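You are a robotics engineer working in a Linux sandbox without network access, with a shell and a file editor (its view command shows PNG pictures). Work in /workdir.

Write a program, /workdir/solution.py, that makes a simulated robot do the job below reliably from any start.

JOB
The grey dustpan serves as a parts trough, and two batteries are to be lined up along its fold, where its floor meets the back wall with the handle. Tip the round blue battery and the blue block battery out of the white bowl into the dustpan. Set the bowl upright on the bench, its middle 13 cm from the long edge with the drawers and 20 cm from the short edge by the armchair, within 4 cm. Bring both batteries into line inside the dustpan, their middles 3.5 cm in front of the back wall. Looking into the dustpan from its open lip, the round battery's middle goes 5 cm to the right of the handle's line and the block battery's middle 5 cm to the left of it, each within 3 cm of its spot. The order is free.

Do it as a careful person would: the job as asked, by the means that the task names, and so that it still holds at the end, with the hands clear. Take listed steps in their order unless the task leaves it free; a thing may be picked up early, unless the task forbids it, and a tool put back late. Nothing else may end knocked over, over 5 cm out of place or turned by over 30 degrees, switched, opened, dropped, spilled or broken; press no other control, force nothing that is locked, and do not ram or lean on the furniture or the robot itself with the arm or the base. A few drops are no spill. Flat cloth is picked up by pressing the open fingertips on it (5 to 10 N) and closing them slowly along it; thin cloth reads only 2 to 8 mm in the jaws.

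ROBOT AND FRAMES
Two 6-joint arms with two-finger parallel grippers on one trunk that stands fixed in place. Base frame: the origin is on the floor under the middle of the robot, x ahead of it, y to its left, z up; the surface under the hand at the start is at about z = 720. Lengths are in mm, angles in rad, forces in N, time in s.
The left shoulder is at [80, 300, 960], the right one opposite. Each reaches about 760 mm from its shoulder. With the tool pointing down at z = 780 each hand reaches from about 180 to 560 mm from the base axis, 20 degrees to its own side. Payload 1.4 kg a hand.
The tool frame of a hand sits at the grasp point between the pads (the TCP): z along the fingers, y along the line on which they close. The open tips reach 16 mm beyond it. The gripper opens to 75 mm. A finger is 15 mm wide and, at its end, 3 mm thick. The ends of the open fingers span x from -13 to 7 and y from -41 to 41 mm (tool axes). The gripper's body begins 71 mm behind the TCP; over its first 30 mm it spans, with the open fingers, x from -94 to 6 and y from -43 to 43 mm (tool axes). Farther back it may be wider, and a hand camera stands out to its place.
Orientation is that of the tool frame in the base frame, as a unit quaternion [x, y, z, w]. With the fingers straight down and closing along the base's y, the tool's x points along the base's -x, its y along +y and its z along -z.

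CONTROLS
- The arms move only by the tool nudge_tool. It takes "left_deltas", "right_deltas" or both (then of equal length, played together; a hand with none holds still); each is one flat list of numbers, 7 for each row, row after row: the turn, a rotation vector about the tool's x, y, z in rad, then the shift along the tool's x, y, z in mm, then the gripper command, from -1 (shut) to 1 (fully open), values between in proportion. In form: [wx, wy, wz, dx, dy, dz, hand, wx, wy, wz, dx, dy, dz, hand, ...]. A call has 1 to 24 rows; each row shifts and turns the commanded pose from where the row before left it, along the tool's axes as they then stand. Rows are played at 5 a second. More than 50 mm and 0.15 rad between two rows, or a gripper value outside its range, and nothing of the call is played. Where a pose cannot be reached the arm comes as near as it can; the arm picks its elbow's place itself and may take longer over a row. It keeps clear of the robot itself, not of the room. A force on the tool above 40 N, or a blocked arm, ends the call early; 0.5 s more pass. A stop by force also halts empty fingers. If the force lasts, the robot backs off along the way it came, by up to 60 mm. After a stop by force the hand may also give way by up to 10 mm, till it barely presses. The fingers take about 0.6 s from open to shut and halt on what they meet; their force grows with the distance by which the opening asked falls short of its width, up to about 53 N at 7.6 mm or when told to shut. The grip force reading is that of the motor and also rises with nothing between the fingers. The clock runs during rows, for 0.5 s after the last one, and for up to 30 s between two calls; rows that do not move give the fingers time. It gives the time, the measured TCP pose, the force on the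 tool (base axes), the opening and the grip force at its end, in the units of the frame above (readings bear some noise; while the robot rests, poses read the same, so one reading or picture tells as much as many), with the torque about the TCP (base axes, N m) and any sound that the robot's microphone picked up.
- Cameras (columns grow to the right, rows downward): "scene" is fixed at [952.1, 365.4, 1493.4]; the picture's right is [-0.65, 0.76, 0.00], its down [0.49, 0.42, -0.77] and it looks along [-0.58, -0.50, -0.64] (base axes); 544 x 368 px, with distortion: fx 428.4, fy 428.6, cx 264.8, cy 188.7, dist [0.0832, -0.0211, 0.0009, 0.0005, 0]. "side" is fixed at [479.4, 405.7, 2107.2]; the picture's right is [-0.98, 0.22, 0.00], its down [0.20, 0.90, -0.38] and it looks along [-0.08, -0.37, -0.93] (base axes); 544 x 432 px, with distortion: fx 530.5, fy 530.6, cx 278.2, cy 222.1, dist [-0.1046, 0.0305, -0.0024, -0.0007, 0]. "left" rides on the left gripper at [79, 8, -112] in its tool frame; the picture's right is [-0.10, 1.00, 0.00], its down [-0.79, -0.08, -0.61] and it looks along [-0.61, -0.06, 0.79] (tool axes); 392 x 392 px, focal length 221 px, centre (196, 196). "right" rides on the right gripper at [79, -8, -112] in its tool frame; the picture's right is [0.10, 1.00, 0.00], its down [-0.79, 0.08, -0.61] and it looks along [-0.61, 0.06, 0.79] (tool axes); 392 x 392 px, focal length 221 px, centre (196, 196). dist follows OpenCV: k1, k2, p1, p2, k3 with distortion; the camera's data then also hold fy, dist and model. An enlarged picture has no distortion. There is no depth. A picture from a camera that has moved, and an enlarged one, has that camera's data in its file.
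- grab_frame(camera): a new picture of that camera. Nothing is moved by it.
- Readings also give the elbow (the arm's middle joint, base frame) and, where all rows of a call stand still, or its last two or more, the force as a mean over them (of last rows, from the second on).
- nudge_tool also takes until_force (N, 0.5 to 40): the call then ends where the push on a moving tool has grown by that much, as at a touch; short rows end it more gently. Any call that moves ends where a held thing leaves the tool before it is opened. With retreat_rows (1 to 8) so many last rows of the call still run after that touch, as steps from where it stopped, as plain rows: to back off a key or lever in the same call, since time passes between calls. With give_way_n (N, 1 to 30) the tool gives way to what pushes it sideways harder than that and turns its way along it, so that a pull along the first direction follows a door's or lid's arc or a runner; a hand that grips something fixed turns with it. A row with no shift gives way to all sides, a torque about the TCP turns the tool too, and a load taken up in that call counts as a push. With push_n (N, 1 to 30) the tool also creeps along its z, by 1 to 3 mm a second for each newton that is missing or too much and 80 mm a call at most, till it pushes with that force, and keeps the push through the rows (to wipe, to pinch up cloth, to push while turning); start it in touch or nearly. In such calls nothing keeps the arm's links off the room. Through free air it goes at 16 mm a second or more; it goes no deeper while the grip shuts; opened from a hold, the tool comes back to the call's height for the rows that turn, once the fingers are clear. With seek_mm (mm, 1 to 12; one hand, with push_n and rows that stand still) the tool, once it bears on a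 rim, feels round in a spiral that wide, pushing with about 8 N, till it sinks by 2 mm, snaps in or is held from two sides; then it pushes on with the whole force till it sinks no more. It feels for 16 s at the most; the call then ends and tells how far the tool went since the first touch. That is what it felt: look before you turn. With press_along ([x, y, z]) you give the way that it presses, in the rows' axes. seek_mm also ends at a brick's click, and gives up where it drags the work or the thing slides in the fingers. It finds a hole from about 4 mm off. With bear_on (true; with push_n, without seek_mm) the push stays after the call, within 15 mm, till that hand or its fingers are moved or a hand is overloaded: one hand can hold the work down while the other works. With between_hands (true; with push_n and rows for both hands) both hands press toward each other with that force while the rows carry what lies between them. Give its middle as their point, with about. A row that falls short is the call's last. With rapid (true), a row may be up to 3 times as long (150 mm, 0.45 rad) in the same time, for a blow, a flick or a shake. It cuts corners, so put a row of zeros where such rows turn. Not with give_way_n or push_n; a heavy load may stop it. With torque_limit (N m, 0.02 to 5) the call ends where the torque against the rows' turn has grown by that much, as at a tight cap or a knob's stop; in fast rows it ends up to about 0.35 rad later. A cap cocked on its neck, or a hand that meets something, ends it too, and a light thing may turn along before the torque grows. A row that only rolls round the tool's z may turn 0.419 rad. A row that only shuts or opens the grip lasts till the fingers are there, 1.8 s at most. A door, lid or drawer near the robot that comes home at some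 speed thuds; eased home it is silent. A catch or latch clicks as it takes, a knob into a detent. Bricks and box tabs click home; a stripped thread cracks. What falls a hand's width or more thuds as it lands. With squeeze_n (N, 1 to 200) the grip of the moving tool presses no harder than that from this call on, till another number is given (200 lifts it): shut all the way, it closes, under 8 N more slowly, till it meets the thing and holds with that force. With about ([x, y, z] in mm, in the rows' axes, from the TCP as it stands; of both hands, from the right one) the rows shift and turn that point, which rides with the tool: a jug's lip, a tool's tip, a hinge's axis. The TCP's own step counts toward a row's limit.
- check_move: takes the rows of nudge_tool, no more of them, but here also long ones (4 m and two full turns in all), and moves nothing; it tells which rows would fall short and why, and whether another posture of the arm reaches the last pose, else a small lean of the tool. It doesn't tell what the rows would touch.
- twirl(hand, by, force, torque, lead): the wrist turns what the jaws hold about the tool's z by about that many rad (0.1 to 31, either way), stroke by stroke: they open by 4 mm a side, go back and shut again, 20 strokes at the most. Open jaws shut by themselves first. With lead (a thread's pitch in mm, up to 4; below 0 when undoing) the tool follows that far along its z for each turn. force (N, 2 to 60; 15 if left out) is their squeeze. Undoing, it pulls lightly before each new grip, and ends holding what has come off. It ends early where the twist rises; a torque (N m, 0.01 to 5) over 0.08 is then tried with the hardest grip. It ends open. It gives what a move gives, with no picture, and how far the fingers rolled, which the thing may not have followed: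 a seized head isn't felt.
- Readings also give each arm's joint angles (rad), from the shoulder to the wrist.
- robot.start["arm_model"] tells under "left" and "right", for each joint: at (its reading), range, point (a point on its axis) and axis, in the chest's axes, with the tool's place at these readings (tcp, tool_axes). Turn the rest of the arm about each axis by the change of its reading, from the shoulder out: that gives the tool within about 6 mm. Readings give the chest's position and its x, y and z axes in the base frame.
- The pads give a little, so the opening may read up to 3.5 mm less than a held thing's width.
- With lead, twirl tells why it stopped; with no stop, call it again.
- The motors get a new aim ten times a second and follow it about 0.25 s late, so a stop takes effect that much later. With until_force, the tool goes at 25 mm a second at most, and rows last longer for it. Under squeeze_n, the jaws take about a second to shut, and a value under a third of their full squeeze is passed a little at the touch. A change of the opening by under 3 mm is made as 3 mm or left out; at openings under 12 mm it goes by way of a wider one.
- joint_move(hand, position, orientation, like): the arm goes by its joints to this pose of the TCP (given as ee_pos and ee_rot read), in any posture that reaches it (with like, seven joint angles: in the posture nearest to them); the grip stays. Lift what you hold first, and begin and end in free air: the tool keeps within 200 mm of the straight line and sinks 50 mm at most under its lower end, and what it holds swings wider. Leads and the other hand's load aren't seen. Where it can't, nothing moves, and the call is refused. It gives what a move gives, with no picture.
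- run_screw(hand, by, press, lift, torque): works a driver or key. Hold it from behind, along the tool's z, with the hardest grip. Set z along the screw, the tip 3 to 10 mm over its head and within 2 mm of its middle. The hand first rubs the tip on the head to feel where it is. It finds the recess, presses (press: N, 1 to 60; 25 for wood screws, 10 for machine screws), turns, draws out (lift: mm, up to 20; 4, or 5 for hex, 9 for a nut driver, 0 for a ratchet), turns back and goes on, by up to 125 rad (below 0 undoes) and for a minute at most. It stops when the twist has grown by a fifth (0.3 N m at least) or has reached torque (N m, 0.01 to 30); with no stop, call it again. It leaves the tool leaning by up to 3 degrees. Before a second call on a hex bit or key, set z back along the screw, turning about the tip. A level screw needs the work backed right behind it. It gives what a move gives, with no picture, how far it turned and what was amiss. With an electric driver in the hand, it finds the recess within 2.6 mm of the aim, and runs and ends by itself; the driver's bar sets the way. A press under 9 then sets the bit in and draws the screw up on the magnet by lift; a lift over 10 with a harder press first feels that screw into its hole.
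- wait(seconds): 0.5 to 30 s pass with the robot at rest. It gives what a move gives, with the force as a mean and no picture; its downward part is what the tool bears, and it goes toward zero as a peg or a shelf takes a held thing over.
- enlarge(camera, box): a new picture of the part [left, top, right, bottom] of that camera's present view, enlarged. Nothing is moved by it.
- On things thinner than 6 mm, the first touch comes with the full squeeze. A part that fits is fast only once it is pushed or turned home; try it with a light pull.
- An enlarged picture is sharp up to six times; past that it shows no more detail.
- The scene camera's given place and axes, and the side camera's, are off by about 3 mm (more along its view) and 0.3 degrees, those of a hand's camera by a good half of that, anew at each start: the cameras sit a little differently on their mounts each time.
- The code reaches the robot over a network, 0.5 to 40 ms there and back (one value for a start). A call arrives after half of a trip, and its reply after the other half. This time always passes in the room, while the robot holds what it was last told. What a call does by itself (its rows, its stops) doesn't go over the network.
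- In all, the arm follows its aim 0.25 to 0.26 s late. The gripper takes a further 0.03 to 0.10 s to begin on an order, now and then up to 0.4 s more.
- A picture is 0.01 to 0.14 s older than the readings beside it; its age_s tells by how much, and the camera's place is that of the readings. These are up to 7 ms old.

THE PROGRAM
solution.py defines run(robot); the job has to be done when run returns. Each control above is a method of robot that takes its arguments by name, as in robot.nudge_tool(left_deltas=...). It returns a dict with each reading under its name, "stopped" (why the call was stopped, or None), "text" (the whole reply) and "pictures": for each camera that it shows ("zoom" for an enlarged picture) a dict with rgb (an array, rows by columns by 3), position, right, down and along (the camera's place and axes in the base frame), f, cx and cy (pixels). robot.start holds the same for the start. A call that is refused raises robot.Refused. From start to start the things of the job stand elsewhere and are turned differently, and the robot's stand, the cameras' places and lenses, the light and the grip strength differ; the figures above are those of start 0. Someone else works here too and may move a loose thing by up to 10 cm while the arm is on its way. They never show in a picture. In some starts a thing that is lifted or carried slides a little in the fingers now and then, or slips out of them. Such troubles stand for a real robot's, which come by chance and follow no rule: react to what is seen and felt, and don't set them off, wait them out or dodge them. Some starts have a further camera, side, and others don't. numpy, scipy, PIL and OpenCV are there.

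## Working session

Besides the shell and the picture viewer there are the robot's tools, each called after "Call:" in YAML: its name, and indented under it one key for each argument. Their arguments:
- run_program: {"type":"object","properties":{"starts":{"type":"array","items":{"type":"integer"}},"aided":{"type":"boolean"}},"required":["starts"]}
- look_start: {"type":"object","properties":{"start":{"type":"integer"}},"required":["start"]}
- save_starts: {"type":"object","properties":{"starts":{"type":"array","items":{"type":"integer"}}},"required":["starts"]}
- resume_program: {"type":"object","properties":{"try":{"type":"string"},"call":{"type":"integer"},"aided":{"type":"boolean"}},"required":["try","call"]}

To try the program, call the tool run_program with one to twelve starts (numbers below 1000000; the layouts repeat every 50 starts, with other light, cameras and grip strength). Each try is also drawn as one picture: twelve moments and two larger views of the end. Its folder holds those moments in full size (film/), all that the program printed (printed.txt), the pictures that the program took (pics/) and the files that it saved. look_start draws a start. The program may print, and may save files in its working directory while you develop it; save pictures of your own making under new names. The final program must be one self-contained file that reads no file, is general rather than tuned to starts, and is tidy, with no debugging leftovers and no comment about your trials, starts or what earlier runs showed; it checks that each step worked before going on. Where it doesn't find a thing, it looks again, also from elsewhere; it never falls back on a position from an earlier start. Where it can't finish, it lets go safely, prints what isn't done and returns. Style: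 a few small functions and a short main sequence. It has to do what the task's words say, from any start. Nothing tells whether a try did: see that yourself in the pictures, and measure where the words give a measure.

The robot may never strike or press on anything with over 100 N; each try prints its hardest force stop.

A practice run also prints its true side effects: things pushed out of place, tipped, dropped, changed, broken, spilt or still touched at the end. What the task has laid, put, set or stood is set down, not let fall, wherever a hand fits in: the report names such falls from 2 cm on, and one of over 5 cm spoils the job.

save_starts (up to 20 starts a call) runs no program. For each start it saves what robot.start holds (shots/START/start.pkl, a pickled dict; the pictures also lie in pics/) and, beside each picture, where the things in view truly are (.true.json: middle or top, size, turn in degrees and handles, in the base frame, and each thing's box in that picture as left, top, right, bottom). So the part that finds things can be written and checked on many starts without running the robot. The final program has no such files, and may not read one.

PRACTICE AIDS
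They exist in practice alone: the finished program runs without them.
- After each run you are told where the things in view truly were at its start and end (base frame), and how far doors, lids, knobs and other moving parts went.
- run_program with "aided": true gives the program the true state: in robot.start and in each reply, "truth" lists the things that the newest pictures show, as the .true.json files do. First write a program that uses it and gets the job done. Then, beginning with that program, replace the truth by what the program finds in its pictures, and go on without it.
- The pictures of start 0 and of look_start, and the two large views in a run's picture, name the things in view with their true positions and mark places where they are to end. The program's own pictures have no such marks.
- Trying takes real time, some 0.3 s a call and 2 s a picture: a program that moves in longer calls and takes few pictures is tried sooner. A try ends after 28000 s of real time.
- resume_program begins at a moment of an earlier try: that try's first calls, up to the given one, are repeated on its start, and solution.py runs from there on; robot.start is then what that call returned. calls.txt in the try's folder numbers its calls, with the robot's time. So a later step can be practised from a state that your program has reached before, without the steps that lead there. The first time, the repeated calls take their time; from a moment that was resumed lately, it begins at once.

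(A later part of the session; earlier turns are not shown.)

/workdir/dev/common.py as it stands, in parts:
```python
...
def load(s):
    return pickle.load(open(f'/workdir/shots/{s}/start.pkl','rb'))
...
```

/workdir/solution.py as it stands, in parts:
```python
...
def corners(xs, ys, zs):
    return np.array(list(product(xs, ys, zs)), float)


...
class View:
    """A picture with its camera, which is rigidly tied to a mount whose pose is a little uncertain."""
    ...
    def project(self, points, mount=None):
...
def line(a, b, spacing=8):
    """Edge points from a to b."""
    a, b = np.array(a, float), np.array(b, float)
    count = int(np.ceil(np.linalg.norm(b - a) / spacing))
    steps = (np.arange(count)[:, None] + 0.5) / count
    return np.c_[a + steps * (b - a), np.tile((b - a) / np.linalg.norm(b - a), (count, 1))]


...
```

```bash
cd /workdir/dev; cat src/30_arms.py src/40_station.py
```

```text
# ---------------------------------------------------------------- arms

SHOULDERS = {"left": np.array([60, 300, 960]), "right": np.array([60, -300, 960])}
TRAVEL_HEIGHT = BENCH + 140
HOVER = shift(z=-60)                                      # the hand before and after a grip, in the tool's frame
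LAG_LIMITS = (-20, -20, -16, -0.15, -0.15, -0.15), (20, 20, 30, 0.15, 0.15, 0.15)   # more than this is a push
WRIST = np.array([-44, 0, -166.4])                        # in the tool's frame
FINGER = np.array([(16, -6, 3), (0, -15, 7), (-29, -40, 15), (-71, -94, 27)])   # z, least x, thickness
HAND_PARTS = [corners((-98, 8), (-75, 75), (-68, -118)), corners((-85, 40), (-45, 45), (-118, -270))]


def reach_margin(side, poses):
    """The least room that a joint has left with the tool at each pose; below zero it is out of reach."""
    axes = poses[..., :3, :3]
    x, y, z = np.moveaxis(poses[..., :3, 3] + axes @ WRIST - SHOULDERS[side], -1, 0)
    cos, sin = (x / np.hypot(x, y))[..., None], (y / np.hypot(x, y))[..., None]
    ahead = cos * axes[..., 0, :] + sin * axes[..., 1, :]
    aside = cos * axes[..., 1, :] - sin * axes[..., 0, :]
    pitch = np.arctan2(ahead[..., 2], axes[..., 2, 2]) % (2 * np.pi)
    out, up = np.hypot(x, y) - 20 - 74 * np.sin(pitch), z - 74 * np.cos(pitch)
    span = np.hypot(out, up)
    bend = 2 * np.arccos(np.minimum(span / 516, 1))
    forearm = np.arctan2(out, up) + 0.51 * bend + 0.24
    yaw, roll = np.arcsin(aside[..., 2]), np.arctan2(aside[..., 0], aside[..., 1])
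    return np.min([(516 - span) / 100, 2.8 - bend, 1.536 - abs(pitch - forearm), 1.536 - abs(yaw), 2.06 - abs(roll)], 0)


def leaned(side, pose, pivot):
    """The pose, leaned toward the shoulder about the pivot by as little as brings it well within reach."""
    away = np.cross(pivot - SHOULDERS[side], UP)
    options = np.array([shift(*pivot) @ offset(np.eye(4), np.r_[0, 0, 0, angle * away / np.linalg.norm(away)])
                        @ shift(*-pivot) @ pose for angle in np.arange(0, 0.9, 0.1)])
    return options[np.minimum(reach_margin(side, options), 0.25).argmax()]


def finger_points(opening, side):
    """Points on the outline of one finger (side is 1 or -1), in the tool's frame."""
    return np.array([(x, side * (opening / 2 + y), z) for z in np.r_[16:-50:-4, -60, -71]
                     for x in np.linspace(np.interp(-z, -FINGER[:, 0], FINGER[:, 1]), 7, 7)
                     for y in (0, np.interp(-z, -FINGER[:, 0], FINGER[:, 2]))])


@lru_cache
def hand_points(opening):
    return np.vstack([finger_points(opening, 1), finger_points(opening, -1), *HAND_PARTS])


class Hand:
    """One arm. Its pose is the reading as corrected by its camera; its commands make up for the arm's sag."""

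    def __init__(self, station, side):
        self.station, self.side = station, side
        self.error = np.zeros(6)    # of the reading, along the arm's axes
        self.command, self.grip = self.read_pose, 1.0
        self.trail = []     # the poses through which it has carried what it holds

    def read(self, name):
        return self.station.reading[f"{self.side}_{name}"]

    @property
    def read_pose(self):
        pose = shift(*self.read("ee_pos"))
        pose[:3, :3] = Rotation.from_quat(self.read("ee_rot")).as_matrix()
        return pose

    @property
    def pose(self):
        return offset(self.read_pose, self.arm_axes(self.read_pose) @ self.error)

    @property
    def lag(self):
        return difference(self.read_pose, self.command)

    @property
    def holding(self):
        return self.grip == -1 and self.read("width") > 1.2

    def arm_axes(self, pose):
        """The axes, for shifts and for turns, that swing round the shoulder with the arm."""
        x, y, _ = transform(pose, WRIST) - SHOULDERS[self.side]
        return np.kron(np.eye(2), turn("z", np.arctan2(y, x))[:3, :3])

    def correct(self, true_pose):
        self.error = self.arm_axes(self.read_pose).T @ difference(self.read_pose, true_pose)

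    def bodies(self):
        """Convex bodies that cover the hand and the arm."""
        pad, elbow = corners((-3, 3), (-3, 3), (-3, 3)), np.array(self.read("elbow"))
        fingers = [(finger_points(self.read("width"), side)[:, None] + pad).reshape(-1, 3) for side in (1, -1)]
        links = (SHOULDERS[self.side], elbow), (elbow, transform(self.pose, WRIST + (0, 0, -74)))
        return ([transform(self.pose, part) for part in fingers + HAND_PARTS]
                + [np.vstack([a + 13 * pad, b + 13 * pad]) for a, b in links])

    def play(self, rows):
        for first in range(0, len(rows), 24):
            deltas = {f"{self.side}_deltas": np.ravel(rows[first:first + 24]).tolist()}
            reply = self.station.reading = self.station.robot.nudge_tool(**deltas)
            if reply["stopped"] or "out of reach" in reply["text"]:
                self.command = self.read_pose
                raise Trouble(reply["stopped"] or f"the {self.side} arm does not reach")

    def glide(self, path, pace=1.0):
        """Follow the poses once, aiming beyond them by as much as the hand now trails its command."""
        lag, rows = np.clip(self.lag, *LAG_LIMITS), []
        for pose in path:
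            beyond = offset(pose, lag - self.arm_axes(pose) @ self.error)
            for aim in between(self.command, beyond, 30 * pace, 0.12 * pace):
                step = difference(np.eye(4), np.linalg.inv(self.command) @ aim)
                rows.append([*step[3:], *step[:3], self.grip])
                self.command = aim
        self.play(rows + [[0] * 6 + [self.grip]])

    def move(self, *path, pace=1.0, within=8.0):
        """Follow the poses and settle on the last one."""
        self.glide(path, pace)
        for _ in range(3):
            miss = separation(self.pose, path[-1])
            if miss < within:
                return
            if miss > 45 or self.lag[2] < -20:
                raise Trouble(f"the {self.side} hand is held back")
            self.glide(path[-1:], pace / 2)

    def carry(self, path):
        """Lift what is held to the first pose and follow the others slowly, making up for the sag on the way."""
        self.trail.append(path[0])
        self.move(path[0], pace=0.4, within=5)
        for first in range(1, len(path), 3):
            if not self.holding:
                raise Trouble(f"the {self.side} hand has lost what it held")
            self.glide(path[first:first + 3], pace=0.6)
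            self.trail.extend(path[first:first + 3])

    def touch_down(self, pose, up=UP):
        """Sink onto the pose in small steps until the hand stops sinking, then take the pressure off."""
        self.move(shift(*22 * up) @ pose, pace=0.5, within=4)
        self.glide([shift(*10 * up) @ pose], pace=0.3)
        heights = [np.inf, self.pose[2, 3]]
        for _ in range(20):
            miss = difference(self.pose, pose)[:3]
            self.glide([shift(*(miss - miss @ up * up) / 2 - 3 * up) @ self.pose])
            heights.append(self.pose[2, 3])
            if heights[-3] - heights[-1] < 2 and self.lag[2] < -7:
                break
        self.glide([shift(*5 * up) @ self.pose])

    def travel(self, goal, within=8.0):
        """Go to the pose above everything on the bench, unwinding the wrist on the way if need be."""
        start, end = (leaned(self.side, pose, pose[:3, 3]) for pose in
                      (shift(z=max(TRAVEL_HEIGHT - pose[2, 3], 0)) @ pose for pose in (self.pose, goal)))
        middle = (start + end)[:3, 3] / 2
        direct = reach_margin(self.side, np.array(between(start, end, 30, 0.1))).min() > 0.05
        unwound = [] if direct else [leaned(self.side, shift(*middle) @ DOWN, middle)]
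        self.move(start, *unwound, end if goal[2, 3] < TRAVEL_HEIGHT else goal, within=20)
        if goal[2, 3] < TRAVEL_HEIGHT:
            self.move(goal, within=within)

    def park(self):
        rest = shift(*SHOULDERS[self.side] + (240, 0, 10)) @ DOWN
        if separation(self.pose, rest) > 35:
            self.travel(rest)

    def set_opening(self, opening):
        self.grip = float(np.clip(opening / 37.5 - 1, -1, 1))
        self.play([[0] * 6 + [self.grip]] * 2)

    def close(self):
        """Shut the fingers and return the width of what they hold."""
        self.set_opening(0)
        self.trail = [self.pose]
        return self.read("width")

    def recover(self):
        """Put back what the hand still holds, let go and rise clear."""
        if self.holding and len(self.trail) > 1:
            start, *way = self.trail
            with suppress(Trouble):
                self.carry(way[::-1])
            with suppress(Trouble):
                self.touch_down(shift(z=start[2, 3] - self.pose[2, 3]) @ self.pose)
        if self.grip == -1:
            self.set_opening(self.read("width") + 25)
        if self.pose[2, 3] < BENCH + 58:
            self.move(self.pose @ HOVER, pace=0.5, within=20)


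# ---------------------------------------------------------------- looking

VANTAGES = {"left": ((400, 300), (400, 100), (450, 380)), "right": ((450, -280), (450, -60), (450, -480))}


def lookout(side, target, distance):
    """A pose from which the hand's camera looks down the target's z axis, clear of the fingers."""
    return leaned(side, target @ DOWN @ shift(0.24 * distance - 79, 0, 112 - 0.97 * distance), target[:3, 3])


class Station:
    """The robot, its last reading, the poses at which it last saw things and the grips that it has tried."""

    def __init__(self, robot):
        self.robot, self.reading, self.known, self.tried = robot, robot.start, {}, []
        self.hands = {side: Hand(self, side) for side in SHOULDERS}
        self.fixed_cameras = [camera for camera in robot.start["pictures"] if camera not in self.hands]

    def use(self, side):
        """The hand of that side, once the other one is out of its way."""
        self.hands["left" if side == "right" else "right"].park()
        return self.hands[side]

    def look(self, camera, box=None):
        """A new view, enlarged if a box is given, in which the robot's own arms are left out."""
        reply = self.robot.enlarge(camera=camera, box=box) if box else self.robot.grab_frame(camera=camera)
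        picture, hand = reply["pictures"]["zoom" if box else camera], self.hands.get(camera)
        view = View(picture, hand.read_pose, doubt=(7, 0.04)) if hand else View(picture)
        if hand:
            view.set_mount(hand.pose)
        for body in self.hands["left"].bodies() + self.hands["right"].bodies():
            view.hide(body)
        return view

    def close_up(self, hand, view, middle, radius):
        """An enlarged view of all that lies within the radius of the point."""
        pixels, size = view.project(middle + ring(radius, 0, 12)[:, :3]), len(view.free)
        half = min(np.ptp(pixels, axis=0).max(), size) / 2
        centre = np.clip((pixels.min(0) + pixels.max(0)) / 2, half, size - half)
        return self.look(hand.side, np.r_[centre - half, centre + half].astype(int).tolist())

    def spot(self, shape, camera, anywhere=False):
        """Look for the shape near where it last was, or anywhere. Returns the view that shows it, or None."""
        view = self.look(camera)
        if shape is PAN:
            view.hide(transform(self.known["bowl"], BOWL_COVER))
        found = find(view, shape, None if anywhere else self.known[shape.name])
        if not found:
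            return None
        self.known[shape.name] = shift(*found.pose[:3, 3]) if shape is BOWL else found.pose
        view.set_mount(found.mount)
        view.doubt = view.doubt / 10
        if camera in self.hands:
            self.hands[camera].correct(found.mount)
        return view

    def seek(self, shape, hand, by_hand=False):
        """Search the whole bench for the shape, with the fixed cameras and from one place after another."""
        cameras = [] if by_hand or shape is CORNER else self.fixed_cameras
        for x, y in VANTAGES[hand.side]:
            if any(self.spot(shape, camera, anywhere=True) for camera in cameras):
                return
            hand.travel(lookout(hand.side, shift(x, y, BENCH), 420))
            if self.spot(shape, hand.side, anywhere=True):
                return
        raise Trouble(f"the {shape.name} is nowhere to be seen")

    def inspect(self, shape, hand):
        """Bring the hand's camera over the thing and return the view in which it was found."""
        if hand.grip < 1:
            hand.set_opening(75)
        lost = shape.name not in self.known
        for attempt in range(4):
            if lost:
                self.seek(shape, hand, by_hand=attempt == 2)
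            aimed, (x, y, z, distance) = self.known[shape.name], shape.focus
            hand.travel(lookout(hand.side, aimed @ shift(x, y, z), distance + 25 * attempt))
            view = self.spot(shape, hand.side)
            lost = not view
            if view and apart(aimed, self.known[shape.name]) < 40:
                return view
        raise Trouble(f"the {shape.name} cannot be made out from above")
```

```bash
cd /workdir/dev; cat src/50_bowl.py src/90_main.py
```

```text
# ---------------------------------------------------------------- obstacles

def pan_boxes(pan, thickness=4):
    """Boxes that cover the dustpan's walls and handle, each as its frame and two opposite corners."""
    sides = [((start, y, -20), (end, y + thickness, top)) for y in (-119 - thickness, 119)
             for start, end, top in ((-thickness, 90, 49), (90, 130, 37), (130, 170, 26), (170, 205, 15))]
    wall, comb = ((-thickness, -123, -20), (0, 123, 49)), ((0, -123, 42), (11, 123, 49))
    handle = (-130, -12, 38), (4, 12, 64)
    return [(pan, *box) for box in [wall, comb, handle] + sides]


def gaps(points, boxes):
    """How far each point lies outside each box, along each of the box's axes."""
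    frames, lows, highs = (np.array(part) for part in zip(*boxes))
    local = (points - frames[:, None, :3, 3]) @ frames[:, :3, :3]
    return np.maximum(lows[:, None] - local, local - highs[:, None])


def clearance(points, boxes):
    """The least distance from the points to the boxes; below zero a point lies inside one."""
    outside = gaps(points, boxes)
    return (np.linalg.norm(np.maximum(outside, 0), axis=2) + np.minimum(outside.max(2), 0)).min()


def raised(poses, points, boxes, room, beside):
    """The poses of a carried thing, each at the height where it just has room over the bench and the boxes."""
    tops, heights = np.array([[frame[2, 3] + high[2]] for frame, _, high in boxes]), []
    for pose in poses:
        body = transform(pose, points)
        over = np.linalg.norm(np.maximum(gaps(body, boxes)[..., :2], 0), axis=2) < beside
        heights.append(pose[2, 3] + room - (body[:, 2] - np.where(over, tops, BENCH + PAN_FLOOR)).min())
    return np.array([shift(z=max(heights[max(i - 1, 0):i + 2]) - pose[2, 3]) @ pose for i, pose in enumerate(poses)])


# ---------------------------------------------------------------- the bowl

RIM = shift(85, 0, 61) @ turn("y", np.radians(20))        # on the rim, with z up along the wall
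RIM_GRIPS = {way: RIM @ shift(z=-24) @ turn("z", -way * np.pi / 2) @ DOWN @ turn("y", -0.47) for way in (1, -1)}
SPINS = [turn("z", angle) for angle in np.arange(-np.pi, np.pi, np.pi / 12)]
Route = namedtuple("Route", "grip start poses merit")


def backed_off(bowl, grip, distance):
    """The hand's pose when drawn back from its grip along the bowl's wall."""
    return bowl @ RIM @ shift(z=distance) @ np.linalg.inv(RIM) @ grip


def best_route(station, hand, options, heap=17):
    """Of the options, each a grip and the bowl's stops, the one that leaves the arm the most room, or None.

    It passes over a heap of that height on the dustpan's floor.
    """
    pan, routes = station.known["dustpan"], []
    boxes = pan_boxes(pan) + [(pan, (0, -120, 0), (165, 120, heap))]
    armchair = (station.known["bench corner"], (-100, -30, 0), (1000, 500, 1000))
    for grip, stops in options:
        upright = [stop for stop in (stops[0], stops[-1]) if stop[2, 2] > 0.99]
        ends = np.array([backed_off(stop, grip, distance) for stop in upright for distance in (0, 70)])
        if reach_margin(hand.side, np.vstack([ends, stops @ grip])).min() < 0.1:
            continue
        if clearance(np.vstack([transform(end, hand_points(40)) for end in ends]), boxes + [armchair]) < 8:
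            continue
        poses = raised(through(stops), BOWL_POINTS, boxes, room=16, beside=16)
        margins = np.minimum(reach_margin(hand.side, np.vstack([ends, poses @ grip])), 0.35)
        if margins.min() > 0.1:
            routes.append(Route(grip, stops[0], poses, margins.min() + margins.mean() - ends[:, 0, 3].mean() / 3000))
    return max(routes, key=lambda route: route.merit, default=None)


def tipped(pan, tilt, spin, skew):
    """The bowl tipped toward the back wall, its lowest rim over the middle of the dustpan."""
    tilted = turn("y", -np.radians(tilt))
    lip = transform(tilted, (-86, 0, 61))
    return pan @ shift(100) @ turn("z", skew) @ shift(-lip[0]) @ tilted @ turn("z", spin)


def pouring_route(station, hand):
    """A route that ends with the bowl tipped out: straight toward the back wall if possible, else askew."""
    bowl, pan = station.known["bowl"], station.known["dustpan"]
    for skews in ((0,), (-0.35, 0.35)):
        options = [(grip, [bowl @ spin, tipped(pan, 25, late * way, skew),
                           tipped(pan, 60, -0.17 * way, skew), tipped(pan, 100, -0.17 * way, skew)])
                   for (way, grip), spin, late, skew in product(RIM_GRIPS.items(), SPINS, (-0.17, 0.3, 0.8), skews)]
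        route = best_route(station, hand, options, heap=PAN_FLOOR)
        if route:
            return route
    return None


def carrying_route(station, hand, place):
    return best_route(station, hand, [(grip, [station.known["bowl"] @ spin, place @ spin @ turn("z", extra)])
                                      for grip, spin, extra in product(RIM_GRIPS.values(), SPINS, (0, -0.5, 0.5))])


def grip_bowl(station, hand, route):
    """Take the bowl by its rim where the route begins."""
    if not route:
        raise Trouble(f"the {hand.side} arm cannot carry the bowl there")
    hand.set_opening(40)
    hand.travel(backed_off(route.start, route.grip, 70), within=6)
    view = station.spot(BOWL, hand.side)
    if not view:
        hand.move(shift(z=50) @ hand.pose)
        view = station.spot(BOWL, hand.side)
    if not view or apart(route.start, station.known["bowl"]) > 25:
        raise Trouble("the bowl is no longer where it was")
    bowl = shift(*(station.known["bowl"] - route.start)[:3, 3]) @ route.start
    hand.move(backed_off(bowl, route.grip, 45), within=5)
    hand.move(bowl @ route.grip, pace=0.5, within=5)
    if hand.close() > 12 or not hand.holding:
        raise Trouble("the fingers missed the rim")


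def set_bowl_down(station, hand, route):
    if not route:
        raise Trouble("there is no place for the bowl")
    hand.carry(route.poses @ route.grip)
    place = shift(z=BENCH - route.poses[-1][2, 3]) @ route.poses[-1]
    hand.touch_down(place @ route.grip)
    station.known["bowl"] = shift(*place[:3, 3])
    hand.set_opening(40)
    hand.move(backed_off(hand.pose @ np.linalg.inv(route.grip), route.grip, 65), pace=0.6, within=20)


def handover_place(station):
    """A free place in line with the bowl's spot, as near the right arm as the dustpan allows."""
    boxes = pan_boxes(station.known["dustpan"]) + [(station.known["dustpan"], (0, -123, 0), (215, 123, 6))]
    x = transform(station.known["bench corner"], (*BOWL_SPOT, 0))[0]
    return next(on_bench((x, y, 0)) for y in range(20, 1000, 10) if clearance(np.array([[x, y, BENCH]]), boxes) > 105)


def move_bowl(station, hand, place):
    """Carry the bowl upright to the place."""
    before = station.known["bowl"]
    station.inspect(BOWL, hand)
    if apart(before, station.known["bowl"]) < 30:     # the camera's own error, which holds for the place too
        place = shift(*(station.known["bowl"] - before)[:3, 3]) @ place
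    route = carrying_route(station, hand, place)
    grip_bowl(station, hand, route)
    set_bowl_down(station, hand, route)


def watch_pan(station, hand, grip):
    """Make sure, through the fixed cameras, that the dustpan has not been moved while the bowl is on its way."""
    pan = station.known["dustpan"]
    for camera in station.fixed_cameras:
        view = station.look(camera)
        view.hide(transform(hand.pose @ np.linalg.inv(grip), BOWL_COVER))
        found = find(view, PAN, pan)
        if found and max(apart(pan @ shift(x), found.pose @ shift(x)) for x in (0, 150)) < 30:
            return
        if found:
            station.known["dustpan"] = found.pose
    if station.known["dustpan"] is not pan:
        raise Trouble("the dustpan has been moved")


def pour(station, hand, route):
    """Tip the bowl out over the dustpan and set it down within reach of the left arm."""
    pan, last = station.known["dustpan"], route.poses[-1]
    grip_bowl(station, hand, route)
    for leg in np.split(route.poses @ route.grip, [1, np.argmax(route.poses[:, 2, 2] < 0.9)]):
        watch_pan(station, hand, route.grip)
        hand.carry(leg)
    station.reading = station.robot.wait(seconds=1)
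    drawn_back = shift(*45 * pan[:3, 0]) @ last
    options = [(route.grip, [last, drawn_back, handover_place(station) @ spin]) for spin in SPINS]
    set_bowl_down(station, hand, best_route(station, hand, options))


# ---------------------------------------------------------------- the job
# Each step looks whether its goal is reached. If not, it makes one attempt and returns False.

def survey(station):
    station.seek(CORNER, station.use("left"))
    return True


def tip_batteries(station):
    hand = station.use("right")
    station.seek(BOWL, hand)
    station.inspect(PAN, hand)
    if not holds_battery(station, hand):
        return True
    route = pouring_route(station, hand)
    if route:
        pour(station, hand, route)
    else:
        move_bowl(station, station.use("left"), handover_place(station))
    return False


def put_bowl_away(station):
    """The bowl and the bench's corner are best measured in one picture, where the camera's own error drops out."""
    hand = station.use("left")
    seen = find(station.inspect(CORNER, hand), BOWL, station.known["bowl"])
    if seen and seen.matched > 0.75:
        station.known["bowl"] = shift(*seen.pose[:3, 3])
    else:
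        station.inspect(BOWL, hand)
    spot = station.known["bench corner"] @ shift(*BOWL_SPOT)
    if apart(spot, station.known["bowl"]) < 16:
        return True
    if carrying_route(station, hand, spot):
        move_bowl(station, hand, spot)
    else:
        move_bowl(station, station.use("right"), handover_place(station))
    return False


def line_up(station):
    hand = station.use("right")
    batteries, pan = locate_batteries(station, hand), station.known["dustpan"]
    if all(in_line(pan, battery) for battery in batteries.values()):
        return True
    move_battery(station, hand, *best_move(hand, pan, batteries, station.tried))
    return False


def withdraw(station):
    for hand in station.hands.values():
        hand.park()
    return True


def accomplish(station, step, rounds):
    """Repeat the step until it finds its goal reached, each time with free hands."""
    for _ in range(rounds):
        try:
            for hand in station.hands.values():
                hand.recover()
            if step(station):
                return True
        except (Trouble, station.robot.Refused) as trouble:
            print(f"{step.__name__}: {trouble}")
    return False


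def run(robot):
    station = Station(robot)
    tipped_out = accomplish(station, survey, 3) and accomplish(station, tip_batteries, 10)
    if tipped_out:
        accomplish(station, put_bowl_away, 6)
    done = {
        "tipping the batteries into the dustpan": tipped_out,
        "lining the batteries up": tipped_out and accomplish(station, line_up, 20),
        "setting the bowl on its spot": tipped_out and accomplish(station, put_bowl_away, 6),
        "drawing the hands back": accomplish(station, withdraw, 3),
    }
    missing = [goal for goal, reached in done.items() if not reached]
    print("Not done: " + "; ".join(missing) if missing else "Done.")
```

```bash
cd /workdir/dev; cat src/60_batteries.py src/70_lineup.py; cat lib.py; cat tail.py
```

```text
# ---------------------------------------------------------------- seeing the batteries

RESTS = {"round": [(50, 14, 14)], "block": [(48, 26, 18), (48, 18, 26), (26, 18, 48)]}   # length, width, height
Battery = namedtuple("Battery", "name size pose score")   # pose: on the floor under its middle, x along it


@lru_cache
def skin(name, size):
    """Points on the battery's blue skin with their normals, scaled by area; and points along its edges."""
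    if name == "round":
        hoop = ring(7, 0, 12)[:, [2, 0, 1]]
        points = np.vstack([hoop + (x, 0, 7) for x in np.arange(-23, 15, 4)])
        edges = mirrored(((-25, 7, 7), (15, 7, 7)), ((-25, 0, 10), (-25, 6, 10)), ((15, 0, 10), (15, 6, 10)))
        return points, np.tile(hoop * 2.1, (10, 1)), edges
    x, y, z = half = np.minimum(size, 44) / 2
    points, normals = [], []
    for normal in np.vstack([np.eye(3), -np.eye(3)[:2]]):
        counts = np.where(normal, 1, np.round(half / 2.2))
        face = corners(*((np.arange(n) + 0.5) * 2 / n - 1 for n in counts)) + normal
        points.append(face * half + (0, 0, z))
        normals.append(np.tile(normal * np.prod(np.where(normal, 1, 2 * half)) / len(face), (len(face), 1)))
    edges = mirrored(((-x, y, 2 * z), (x, y, 2 * z)), ((-x, 0, 2 * z), (-x, y, 2 * z)), ((x, 0, 2 * z), (x, y, 2 * z)))
    return np.vstack(points), np.vstack(normals), edges


def best_placing(view, votes, name, size, middles, yaws):
    """The placing of a battery that covers the most blue and whose edges lie best on the picture's."""
    points, normals, edges = skin(name, size)
    sight = view.eye[:3, 3] - middles
    options = []
    for turned in (turn("z", yaw) for yaw in yaws):
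        areas = np.maximum(sight / np.linalg.norm(sight, axis=1, keepdims=True) @ transform(turned, normals).T, 0)
        scores = (areas * sample(votes, view.project(middles[:, None] + transform(turned, points)))).sum(1)
        scores += 300 * alignment(view, middles[:, None] + transform(turned, edges[:, :3]),
                                  transform(turned, edges[:, 3:]))
        options.append(Battery(name, size, shift(*middles[scores.argmax()]) @ turned, scores.max()))
    return max(options, key=lambda battery: battery.score)


def refined(view, votes, battery):
    for mm, rad in ((2, 0.08), (0.7, 0.03)):
        steps = np.arange(-2, 3)
        middles = battery.pose[:3, 3] + corners(steps * mm, steps * mm, [0])
        battery = best_placing(view, votes, battery.name, battery.size, middles, heading_of(battery.pose) + steps * rad)
    return battery


def right_way_round(view, battery):
    """The round battery's bare end lies on that side of the blue where the picture is shaded like a cylinder."""
    cap = np.array([[(x, 7 * np.sin(angle), 7 + 7 * np.cos(angle)) for angle in np.linspace(-1.2, 1.2, 9)]
                    for x in np.arange(17.5, 24, 1.5)])

    def shading(pose):
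        lightness = sample(view.lab[..., 0], view.project(transform(pose, cap)))
        return np.abs(np.diff(np.median(lightness, axis=0))).sum()

    flipped = battery.pose @ shift(-10) @ turn("z", np.pi)
    return battery._replace(pose=max(battery.pose, flipped, key=shading)) if battery.name == "round" else battery


def without(view, votes, battery):
    """The votes that this battery does not account for."""
    outline = view.project(transform(battery.pose, skin(battery.name, battery.size)[0]))
    return cv2.fillConvexPoly(votes.copy(), cv2.convexHull(outline.round().astype(np.int32)), -0.4)


def blue_votes(view):
    """For each pixel, how much it speaks for a battery's skin; print and highlights within the blue count too."""
    excess = view.blueness - np.percentile(view.blueness, 60)
    votes = np.clip(2 * excess / np.minimum(22 / view.brightness, 0.16) - 2, -0.7, 1)
    votes = np.where(binary_fill_holes(votes > 0), np.maximum(votes, 0.6), votes)
    return cv2.GaussianBlur(votes * view.free, (0, 0), 2)


def holds_battery(station, hand):
    """Whether there is any blue in the bowl."""
    view = station.inspect(BOWL, hand)
    inside = transform(station.known["bowl"], (0, 0, 15))
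    view = station.close_up(hand, view, inside, 65)
    steps = np.arange(-60, 61, 3)
    points = np.array([point for point in corners(steps, steps, [0]) if np.linalg.norm(point) < 65])
    return (sample(blue_votes(view), view.project(inside + points)[None]) > 0.7).sum() > 20


def convincing(battery):
    return battery.score > 0.25 * battery.size[0] * battery.size[1]


def find_batteries(view, middle):
    """The two batteries that best explain the blue in a square as wide as the dustpan."""
    votes, steps = blue_votes(view), np.arange(-115, 116, 5)
    grid = transform(middle, corners(steps, steps, [0]))
    grid = grid[sample(cv2.dilate(votes, np.ones((9, 9))), view.project(grid + (0, 0, 16))[:, None])[:, 0] > 0.5]

    def best(name, votes, sizes):
        return max((refined(view, votes, best_placing(view, votes, name, size, grid, np.arange(0, np.pi, np.pi / 14)))
                    for size in sizes), key=lambda battery: battery.score)

    pairs = []
    for name, size in [(name, size) for name in RESTS for size in RESTS[name]] if len(grid) else []:
        first, other = best(name, votes, [size]), "block" if name == "round" else "round"
        second = best(other, without(view, votes, first), RESTS[other])
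        first = refined(view, without(view, votes, second), first)
        pairs.append((first, refined(view, without(view, votes, first), second)))
    pair = max(pairs, key=lambda pair: sum(max(battery.score, 0) for battery in pair), default=())
    return {battery.name: right_way_round(view, battery) for battery in pair if convincing(battery)}


def find_again(view, battery, other):
    """The battery as a closer view shows it, near where it was and the same way round."""
    votes, steps = without(view, blue_votes(view), other), np.arange(-15, 16, 3)
    middles = battery.pose[:3, 3] + corners(steps, steps, [0])
    yaws = heading_of(battery.pose) + np.linspace(-0.2, 0.2, 5)
    return refined(view, votes, best_placing(view, votes, battery.name, battery.size, middles, yaws))


def from_wall(pan, pose):
    """How far the pose lies in front of the back wall."""
    return (np.linalg.inv(pan) @ pose)[0, 3]


def locate_batteries(station, hand):
    """Both batteries, looked for from above, then under the comb on the back wall, then beyond the lip."""
    view, batteries = station.inspect(PAN, hand), {}
    for x, lean in ((95, 0), (95, 0.45), (200, 0)):
        middle = shift(x, 0, PAN_FLOOR)
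        if not view:
            hand.travel(lookout(hand.side, station.known["dustpan"] @ middle @ turn("y", lean), 300))
            view = station.spot(PAN, hand.side) or station.look(hand.side)
        pan = station.known["dustpan"]
        batteries |= find_batteries(station.close_up(hand, view, (pan @ middle)[:3, 3], 125), pan @ middle)
        under_comb = x == 95 and not lean and any(from_wall(pan, each.pose) < 20 for each in batteries.values())
        if len(batteries) == 2 and not under_comb:
            return batteries
        view = None
    raise Trouble("a battery is not to be seen")


# ---------------------------------------------------------------- moving the batteries

LEANS = (0, 0.3, 0.42, 0.55, -0.3)
# pose: of the tool, in the battery's frame; width: of what the fingers shut on, or 0 if they only drag it.
Grip = namedtuple("Grip", "pose width opening room merit")
Move = namedtuple("Move", "battery other grip goal merit")


def battery_box(battery):
    half = np.array(battery.size) / 2
    return battery.pose, half * (-1, -1, 0), half * (1, 1, 2)


def battery_outline(battery):
    return corners(*np.linspace(*battery_box(battery)[1:], 4).T)


def battery_spot(pan, name):
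    return pan @ shift(*BATTERY_SPOTS[name], PAN_FLOOR) @ turn("z", np.pi / 2)


def in_line(pan, battery):
    spot = battery_spot(pan, battery.name)
    return apart(spot, battery.pose) < 12 and abs(spot[:3, 0] @ battery.pose[:3, 0]) > 0.9


def hand_room(hand, pan, pose, openings, other):
    """The room that the hand has at the pose, up to 7 mm. The tips may graze a wall or nudge the other battery."""
    strain = min(reach_margin(hand.side, np.array([pose, pose @ HOVER])).min() - 0.2, 0)
    if strain < -0.15:
        return -np.inf
    points = transform(pose, np.vstack([hand_points(opening) for opening in openings]))
    tips, walls = points[:, 2] < BENCH + 25, pan_boxes(pan, thickness=30)
    return min(7, clearance(points[~tips], walls), clearance(points, walls + [battery_box(other)]) + 3) + 10 * strain


def grips(hand, pan, battery, other):
    """The ways in which the fingers fit round the battery where it lies."""
    for quarter, tilt, lean, slide, play in product(range(4), (0, -0.3, 0.3), LEANS, (0, -0.3, 0.3), (20, 11)):
        length, width = np.roll(battery.size[:2], quarter).tolist()
        if (width + play) * abs(tilt) < battery.size[2] - 5:
            tips = turn("z", quarter * np.pi / 2) @ shift(slide * length, 0, 7)
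            pose = tips @ turn("xy", tilt, lean) @ shift(z=10) @ DOWN
            room = hand_room(hand, pan, battery.pose @ pose, (width + play, width), other)
            yield Grip(pose, width, width + play, room, 0.15 * play - 6 * abs(tilt) - 3 * abs(lean) - 4 * abs(slide))


def straddles(hand, pan, battery, other):
    """The ways in which the nearly shut fingertips can bear on the battery's back, to drag it."""
    tilts = (0, -0.25, 0.25, -0.4, 0.4, -0.55, 0.55)
    for yaw, tilt, lean, slide in product((0, np.pi), tilts, LEANS, (0, -14, 14)):
        pose = turn("z", yaw) @ shift(slide, 0, battery.size[2] - 7) @ turn("xy", tilt, lean) @ shift(z=22) @ DOWN
        room = hand_room(hand, pan, battery.pose @ pose, (7,), other)
        yield Grip(pose, 0, 7, min(room, 4), 5 - 10 * abs(tilt) - 3 * abs(lean) - abs(slide) / 14)


def is_ready(pan, battery):
    """Whether the battery is on its spot or lies the right way round on the open floor."""
    local = np.linalg.inv(pan) @ battery.pose
    return in_line(pan, battery) or 75 < local[0, 3] < 150 and abs(local[1, 3]) < 70 and abs(local[1, 0]) > 0.9


def places(pan, battery, other):
    """Free places to put the battery, with their merits: its spot, or the open floor, where it can be gripped anew."""
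    spot = battery_spot(pan, battery.name)
    goals = [(spot @ turn("z", yaw), 8) for yaw in (0, np.pi) if not in_line(pan, battery)]
    for (x, y), quarter in product(((90, 50), (90, -50), (130, 0)), range(4)):
        goal = pan @ shift(x, y, PAN_FLOOR) @ turn("z", quarter * np.pi / 2)
        merit = apart(goal, other.pose) / 20 - 30 if is_ready(pan, battery) else 2 - apart(goal, spot) / 50
        goals.append((goal, merit + quarter % 2))
    cornered = clearance(transform(battery.pose, battery_outline(battery)), pan_boxes(pan)) < 12
    return [(goal, merit + 20 * cornered) for goal, merit in goals
            if clearance(transform(goal, battery_outline(battery)), [battery_box(other)]) > 8]


def strokes(pan, battery, other):
    """Places to drag the battery to, roughly along its length; the more room it has there, the better."""
    boxes = pan_boxes(pan, thickness=100) + [battery_box(other), (pan, (168, -200, -50), (400, 200, 50))]
    for yaw, length in product((0, -0.35, 0.35), (-55, 55)):
        goal = battery.pose @ turn("z", yaw) @ shift(length)
        room = clearance(transform(goal, battery_outline(battery)), boxes)
        if room > -12 and not is_ready(pan, battery):
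            yield goal, min(room, 25) / 4 - 12


def battery_path(hand, pan, move):
    """The lowest clear way for the hand: out from the walls, across and in again. None if there is none."""
    battery, grip, last, paths = move.battery, move.grip, move.goal @ move.grip.pose, []
    if not grip.width:
        return [last] if hand_room(hand, pan, last, (grip.opening,), move.other) > 1.5 else None
    if hand_room(hand, pan, last, (grip.width + 13,), move.other) < 4:
        return None
    points = np.vstack([battery_outline(battery), transform(grip.pose, hand_points(grip.width))])
    walls, other = pan_boxes(pan, thickness=30), [battery_box(move.other)]
    to_walls, to_other = (min(clearance(transform(battery.pose, points), boxes) - 2, 6) for boxes in (walls, other))
    start = shift(*-10 * (battery.pose @ grip.pose)[:3, 2]) @ battery.pose
    for depth, aside in product((0, 70, 105, 140), (0, -35, 35)):
        outs = [shift(*pan[:3, :2] @ (max(depth - from_wall(pan, end), 0), y)) @ end
                for end, y in ((start, aside), (move.goal, 0))]
        poses = raised(through([start, *outs, move.goal]), points, other, room=10, beside=max(to_other, 0.1))
        swept = np.vstack([transform(pose, points) for pose in poses])
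        if reach_margin(hand.side, poses @ grip.pose).min() > 0.05 and clearance(swept, walls) > to_walls:
            paths.append(poses @ grip.pose)
    return min(paths, key=lambda path: path[:, 2, 3].max() + len(path), default=None)


def best_move(hand, pan, batteries, tried):
    """The most promising move that is clear all the way, and its path. Hand poses tried before count for less."""
    moves, ways = [], ((grips, places), (straddles, strokes))
    for (battery, other), (holds, goals) in product(permutations(batteries.values()), ways):
        fitting = [grip for grip in holds(hand, pan, battery, other) if grip.room > -1]
        for grip, (goal, merit) in product(fitting, goals(pan, battery, other)):
            repeats = sum(separation(battery.pose @ grip.pose, pose) < 20 for pose in tried)
            moves.append(Move(battery, other, grip, goal, grip.room + grip.merit + merit - 4 * repeats))
    for move in sorted(moves, key=lambda move: -move.merit):
        path = battery_path(hand, pan, move)
        if path is not None:
            return move, path
    raise Trouble("the fingers cannot get at a battery")


def reach_battery(station, hand, move):
    """Bring the fingers down to the battery after a second look. Returns how the dustpan's pose was corrected."""
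    battery, pan = move.battery, station.known["dustpan"]
    station.tried.append(battery.pose @ move.grip.pose)
    hand.set_opening(move.grip.opening)
    hand.travel(battery.pose @ move.grip.pose @ HOVER, within=5)
    view = station.spot(PAN, hand.side) or station.look(hand.side)
    change = station.known["dustpan"] @ np.linalg.inv(pan)
    expected, other = (each._replace(pose=change @ each.pose) for each in (battery, move.other))
    seen = find_again(station.close_up(hand, view, expected.pose[:3, 3], 55), expected, other)
    if not convincing(seen) or apart(seen.pose, battery.pose) > 30:
        raise Trouble(f"the {battery.name} battery is no longer where it was")
    pose = seen.pose @ move.grip.pose
    hand.move(pose @ HOVER, within=4)
    hand.touch_down(pose, up=-pose[:3, 2])
    return change


def move_battery(station, hand, move, path):
    """Drag the battery to its goal, or carry it there and set it down."""
    change = reach_battery(station, hand, move)
    if not move.grip.width:
        end = offset(hand.pose, difference(move.battery.pose @ move.grip.pose, path[0]))
        for press in (4, 0):
            hand.glide([shift(z=hand.pose[2, 3] - end[2, 3] - press) @ end], pace=0.2)
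    elif hand.close() > 8:
        hand.carry(change @ path)
        hand.touch_down(change @ move.goal @ move.grip.pose)
        hand.set_opening(hand.read("width") + 13)
    else:
        raise Trouble(f"the fingers missed the {move.battery.name} battery")
    hand.move(hand.pose @ HOVER, pace=0.5, within=20)
import glob,sys
sys.path.insert(0,'/workdir/dev')
from common import load,truth,montage,pickle,json,os
for f in sorted(glob.glob('/workdir/dev/src/*.py')): exec(compile(open(f).read(),f,'exec'))
np.set_printoptions(suppress=True,linewidth=200,precision=2)
def true_places(t):
    a=np.radians(t['dustpan']['yaw']); c=t['dustpan']['centre']
    d=np.round((np.array(c[:2])-(460,-258))/50)*50
    return {'dustpan':np.array([c[0]-43.4*np.cos(a),c[1]-43.4*np.sin(a),a]),'bowl':np.array([*t['bowl']['centre'][:2],0]),'bench corner':np.array([320+d[0],480+d[1],0])}
def paint(view,pts,mount=None,col=(255,0,0),im=None):
    if im is None: im=view.picture['rgb'].copy(); im[view.free==0]=im[view.free==0]//2+np.uint8([0,40,0])
    for u in view.project(pts,mount):
        if abs(u).max()<5000: cv2.circle(im,tuple(u.round().astype(int).tolist()),1,col,-1)
    return im
def logs(run):
    return pickle.load(open(glob.glob(f'/workdir/runs/{run}/log.pkl')[0],'rb'))
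def view_of(e,fitted=False):
    v=View(e['picture']); v.on_mount=e['on_mount']; v.doubt=e['doubt']; v.free=e['free']; v.set_mount(e.get('fit_mount',e['mount']) if fitted else e['mount']); return v
def true_pose(t):
    a=np.radians(t['yaw']); c=t['centre']
    return on_bench((c[0]-43.4*np.cos(a),c[1]-43.4*np.sin(a),a)) if t['name']=='dustpan' else on_bench((c[0],c[1],a))
SH={s.name:s for s in (PAN,BOWL,CORNER)}


# ==== development only
import pickle, time, traceback
LOG, TXT, STATE = [], [], {}
np.set_printoptions(suppress=True, linewidth=200)
def note(*a): TXT.append(' '.join(str(x) for x in a))
def true_things(r):
    return {t['name']: t for t in r.get('truth', []) if 'centre' in t}
def true_pose(t):
    a = np.radians(t['yaw']); c = t['centre']
    return on_bench((c[0] - 43.4 * np.cos(a), c[1] - 43.4 * np.sin(a), a)) if t['name'] == 'dustpan' else on_bench((c[0], c[1], a))
def brief(r):
    return ' '.join('%s(%d,%d,%d|%d,%d)' % (k[:3], *t['centre'], t['yaw'], t['tilt']) for k, t in true_things(r).items() if k in ('bowl', 'dustpan', 'aa battery', 'block battery'))
def wrap_method(cls, name, after):
    old = getattr(cls, name)
    def new(self, *a, **k):
        try: out = old(self, *a, **k)
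        except Trouble as e:
            note('  !!', name, e); raise
        after(self, out, *a, **k); return out
    setattr(cls, name, new)
def after_look(s, v, camera, box=None):
    LOG.append(dict(camera=camera, box=box, picture=v.picture, mount=v.mount.copy(), on_mount=v.on_mount, doubt=v.doubt, free=v.free, known=dict(s.known), tag=STATE.get('tag'), truth=true_things(STATE['pic']),
                    reading={k: x for k, x in s.reading.items() if k not in ('pictures', 'text')}))
    note('#%d look' % (len(LOG) - 1), camera, box or '', 't=%.0f' % STATE['pic'].get('time', -1), brief(STATE['pic']))
def after_spot(s, v, shape, camera, anywhere=False):
    if not v: return note('   spot', shape.name, 'NOT FOUND')
    t = true_things(STATE['pic']).get(shape.name); p = s.known[shape.name]; h = s.hands.get(camera)
    LOG[-1].update(fit_mount=v.mount.copy(), shape=shape.name, fit_pose=p)
    note('   spot', shape.name, p[:2, 3].round(), np.degrees(heading_of(p)).round(1), 'err', (p - true_pose(t))[:2, 3].round() if t else '', np.round(STATE['fit'][2:], 2),
         *(('err', h.error[:3].round(), np.degrees(h.error[3:]).round(1)) if h else ()))
def after_glide(h, out, path, pace=1):
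    e = difference(path[-1], h.pose); l = difference(h.command, h.read_pose)
    note('      %s t=%.1f' % (h.side[0], h.station.reading['time']), path[-1][:3, 3].round(), 'err', e[:3].round(), np.degrees(e[3:]).round(), 'lag', l[:3].round(), 'F', np.round(h.read('contact_force')), 'w', h.read('width'), 'm %.2f' % reach_margin(h.side, h.read_pose),
         *[x for x in h.station.reading['text'].split('\n') if 'sound' in x or 'thud' in x])
wrap_method(Station, 'look', after_look); wrap_method(Station, 'spot', after_spot); wrap_method(Hand, 'glide', after_glide)
wrap_method(Hand, 'carry', lambda h, out, p: note('   carried')); wrap_method(Hand, 'touch_down', lambda h, out, p, **k: note('   touched', (h.pose - p)[:3, 3].round()))
wrap_method(Hand, 'set_opening', lambda h, out, o: note('      open', round(o), '->', h.read('width')))
def traced(f):
    def g(*a, **k):
        STATE['tag'] = f.__name__; note('>', f.__name__); return f(*a, **k)
    g.__name__ = f.__name__; return g
for n in ('survey tip_batteries put_bowl_away grip_bowl set_bowl_down watch_pan line_up reach_battery').split():
    if n in globals(): globals()[n] = traced(globals()[n])
_find = find
def find(*a):
    f = STATE['fit'] = _find(*a)
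    if STATE.get('tag') == 'watch_pan': note('   watch', *(((f.pose - a[2])[:2, 3].round(), np.round(f[2:], 2)) if f else ['none']))
    return STATE['fit']
_holds = holds_battery
def holds_battery(station, hand):
    r = _holds(station, hand); note('   holds', r); LOG[-1]['tag'] = 'holds'; return r
def pan_local(pan, pose):
    l = np.linalg.inv(pan) @ pose; return '(%d,%d|%d)' % (round(l[0, 3]), round(l[1, 3]), np.degrees(heading_of(l)))
def truth_local():
    T = true_things(STATE['pic'])
    if 'dustpan' not in T: return ''
    P = np.linalg.inv(true_pose(T['dustpan']))
    return 'true ' + ' '.join('%s%s' % (k[:2], (transform(P, T[k]['centre'])).round().astype(int)) for k in ('aa battery', 'block battery') if k in T)
_locate = locate_batteries
def locate_batteries(station, hand):
    B = _locate(station, hand); LOG[-1]['batteries'] = [tuple(b) for b in B.values()]
    note('   batteries', *['%s %s %s s=%d' % (b.name, b.size[2], pan_local(station.known['dustpan'], b.pose), b.score) for b in B.values()], truth_local()); return B
_best_move = best_move
def best_move(hand, pan, batteries, tried):
    t, path = _best_move(hand, pan, batteries, tried); g = t.grip
    note('   transfer', t.battery.name, 'w', g.width, 'o', g.opening, 'room %.1f merit %.1f' % (g.room, t.merit), 'lean %.2f' % np.arccos(-g.pose[2, 2]), '->', pan_local(pan, t.goal), 'n', len(path), 'h %.0f' % (path[:, 2, 3].max() - 740) if g.width else 'DRAG'); return t, path
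_convincing = convincing
def convincing(b):
    LOG[-1].setdefault('batteries', []).append(tuple(b))
    if STATE.get('tag') == 'reach_battery': note('   seen', b.name, pan_local(LOG[-1]['known']['dustpan'], b.pose), 's=%d' % b.score, truth_local())
    return _convincing(b)
class Spy:
    def __init__(s, r): s.r = r
    def __getattr__(s, n):
        f = getattr(s.r, n)
        if n not in ('grab_frame', 'enlarge'): return f
        def g(**k):
            STATE['pic'] = f(**k); return STATE['pic']
        return g
_run = run
def run(robot):
    robot = Spy(robot)
    t0 = time.process_time()
    try: _run(robot)
    except Exception: note(traceback.format_exc()); print(traceback.format_exc()[-600:])
    finally:
        note('cpu', time.process_time() - t0)
        pickle.dump(LOG, open('log.pkl', 'wb')); open('log.txt', 'w').write('\n'.join(TXT) + '\n')
```

Call:
look_start:
  start: 40

```text
time: 0.0
left_ee_pos: [282.7, 355.8, 1034.0]
left_ee_rot: [0.004, 1.0, 0.004, 0.0]
left_contact_force: [-0.3, 0.1, 0.3]
left_wrist_torque: [0.01, 0.0, 0.01]
left_width: 75.0
left_grip_force: 0.1
left_joint angles: [-0.201, 0.019, 0.0, 1.592, 1.529, 1.58, -0.209]
left_elbow: [84.0, 305.0, 1223.9]
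right_ee_pos: [396.3, -302.7, 884.4]
right_ee_rot: [-0.001, 1.0, -0.003, -0.002]
right_contact_force: [0.6, 0.6, -0.2]
right_wrist_torque: [-0.04, 0.03, 0.02]
right_width: 75.0
right_grip_force: 0.1
right_joint angles: [-0.003, 0.468, 0.0, 1.628, 1.049, 1.578, -0.005]
right_elbow: [199.1, -301.0, 1196.1]
chest position: [0.0, -0.1, 960.0]
chest axes: [[1.0, 0.0, 0.0], [0.0, 1.0, 0.0], [0.0, 0.0, 1.0]]
pictures: runs/035_start40/pics/000_scene.png, runs/035_start40/pics/000_right.png, runs/035_start40/pics/000_left.png, runs/035_start40/pics/000_side.png
```

View /workdir/runs/035_start40/pics/000_scene.png

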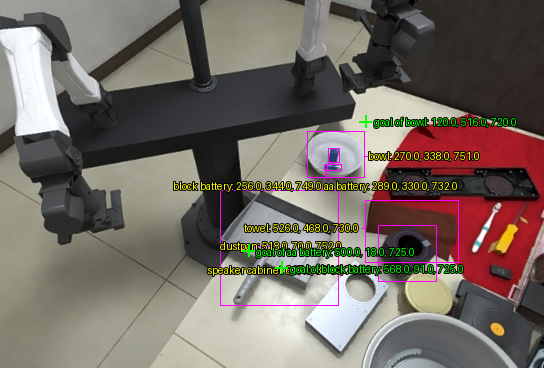

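View /workdir/runs/035_start40/pics/000_side.png

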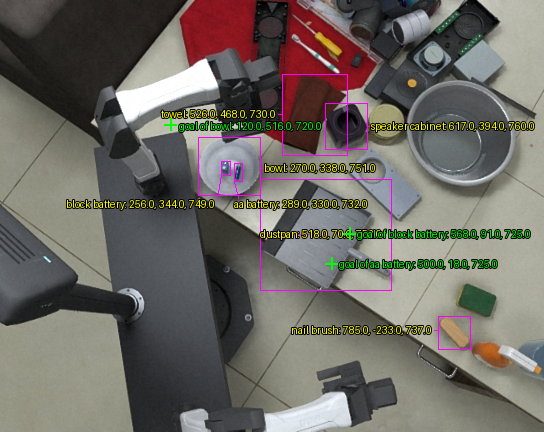

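View /workdir/runs/035_start40/pics/000_left.png

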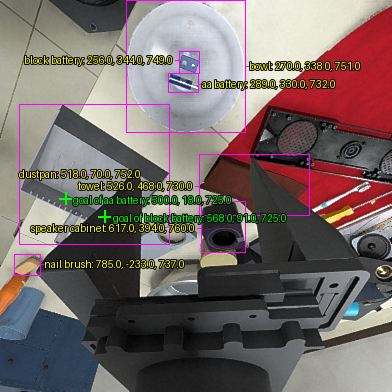

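View /workdir/start0/pics/000_scene.png

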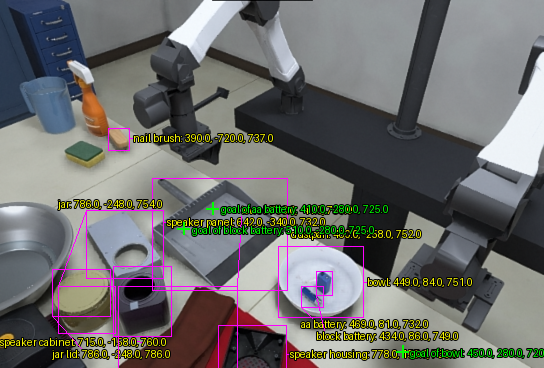

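```bash
cd /workdir/dev; cp -r src src_bak2; cp ../solution.py solution_v1_final.py; cat common.py; cat > t40.py <<'E'
from lib import *
s=pickle.load(open('/workdir/shots/40/start.pkl','rb'))
for j in s['arm_model']['left']['joints'] if 'joints' in s['arm_model']['left'] else s['arm_model']['left']: print(j)
ims=[]
box=lambda lo,hi:np.vstack([line(a,b,6)[:,:3] for a in corners(*zip(lo,hi)) for b in corners(*zip(lo,hi)) if (a!=b).sum()==1])
for st in (40,0):
  s=pickle.load(open(f'/workdir/shots/{st}/start.pkl','rb'))
  for c in ('scene','side'):
    v=View(s['pictures'][c]); im=cv2.resize(v.picture['rgb'],None,fx=1.5,fy=1.5)
    for u in v.project(box((-70,-370,820),(120,370,890))): cv2.circle(im,tuple(((u+.5)*1.5).astype(int).tolist()),1,(255,0,0),-1)
    ims.append(im[:552])
cv2.imwrite('a.png',np.vstack([np.hstack(ims[:2]),np.hstack(ims[2:])])[...,::-1])
E
python t40.py; grep -h -c "spot bench corner NOT" /workdir/runs/0{26,31}*/log.txt | tr '\n' ' '; ls /workdir/shots | tr '\n' ' '
```

```text
import pickle, json, glob, os, numpy as np, cv2
def load(s):
    return pickle.load(open(f'/workdir/shots/{s}/start.pkl','rb'))
def truth(s):
    out={}
    for f in sorted(glob.glob(f'/workdir/shots/{s}/pics/*.true.json')):
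        for t in json.load(open(f))['things']:
            n=t['name']+('_top' if 'top' in t else '')
            out.setdefault(n,t)
    return out
def montage(imgs,cols,path,labels=None):
    h=max(i.shape[0] for i in imgs); w=max(i.shape[1] for i in imgs)
    rows=(len(imgs)+cols-1)//cols
    M=np.zeros((rows*h,cols*w,3),np.uint8)
    for k,i in enumerate(imgs):
        if i.ndim==2: i=np.dstack([i]*3)
        r,c=divmod(k,cols); M[r*h:r*h+i.shape[0],c*w:c*w+i.shape[1]]=i
        if labels is not None: cv2.putText(M,str(labels[k]),(c*w+4,r*h+18),0,0.6,(255,255,0),2)
    cv2.imwrite(path,M[...,::-1])
at
range
point
axis
slides
tcp
tool_axes
0 0 0 0 0 0 0 0 0 0 0 0 0 0 0 0 0 0 0 0 0 0 0 1 10 11 12 13 14 140 15 16 17 18 19 190 2 20 21 22 23 24 25 26 27 28 29 3 30 31 32 33 34 35 36 37 38 39 4 40 46 5 6 7 8 9 90 
```

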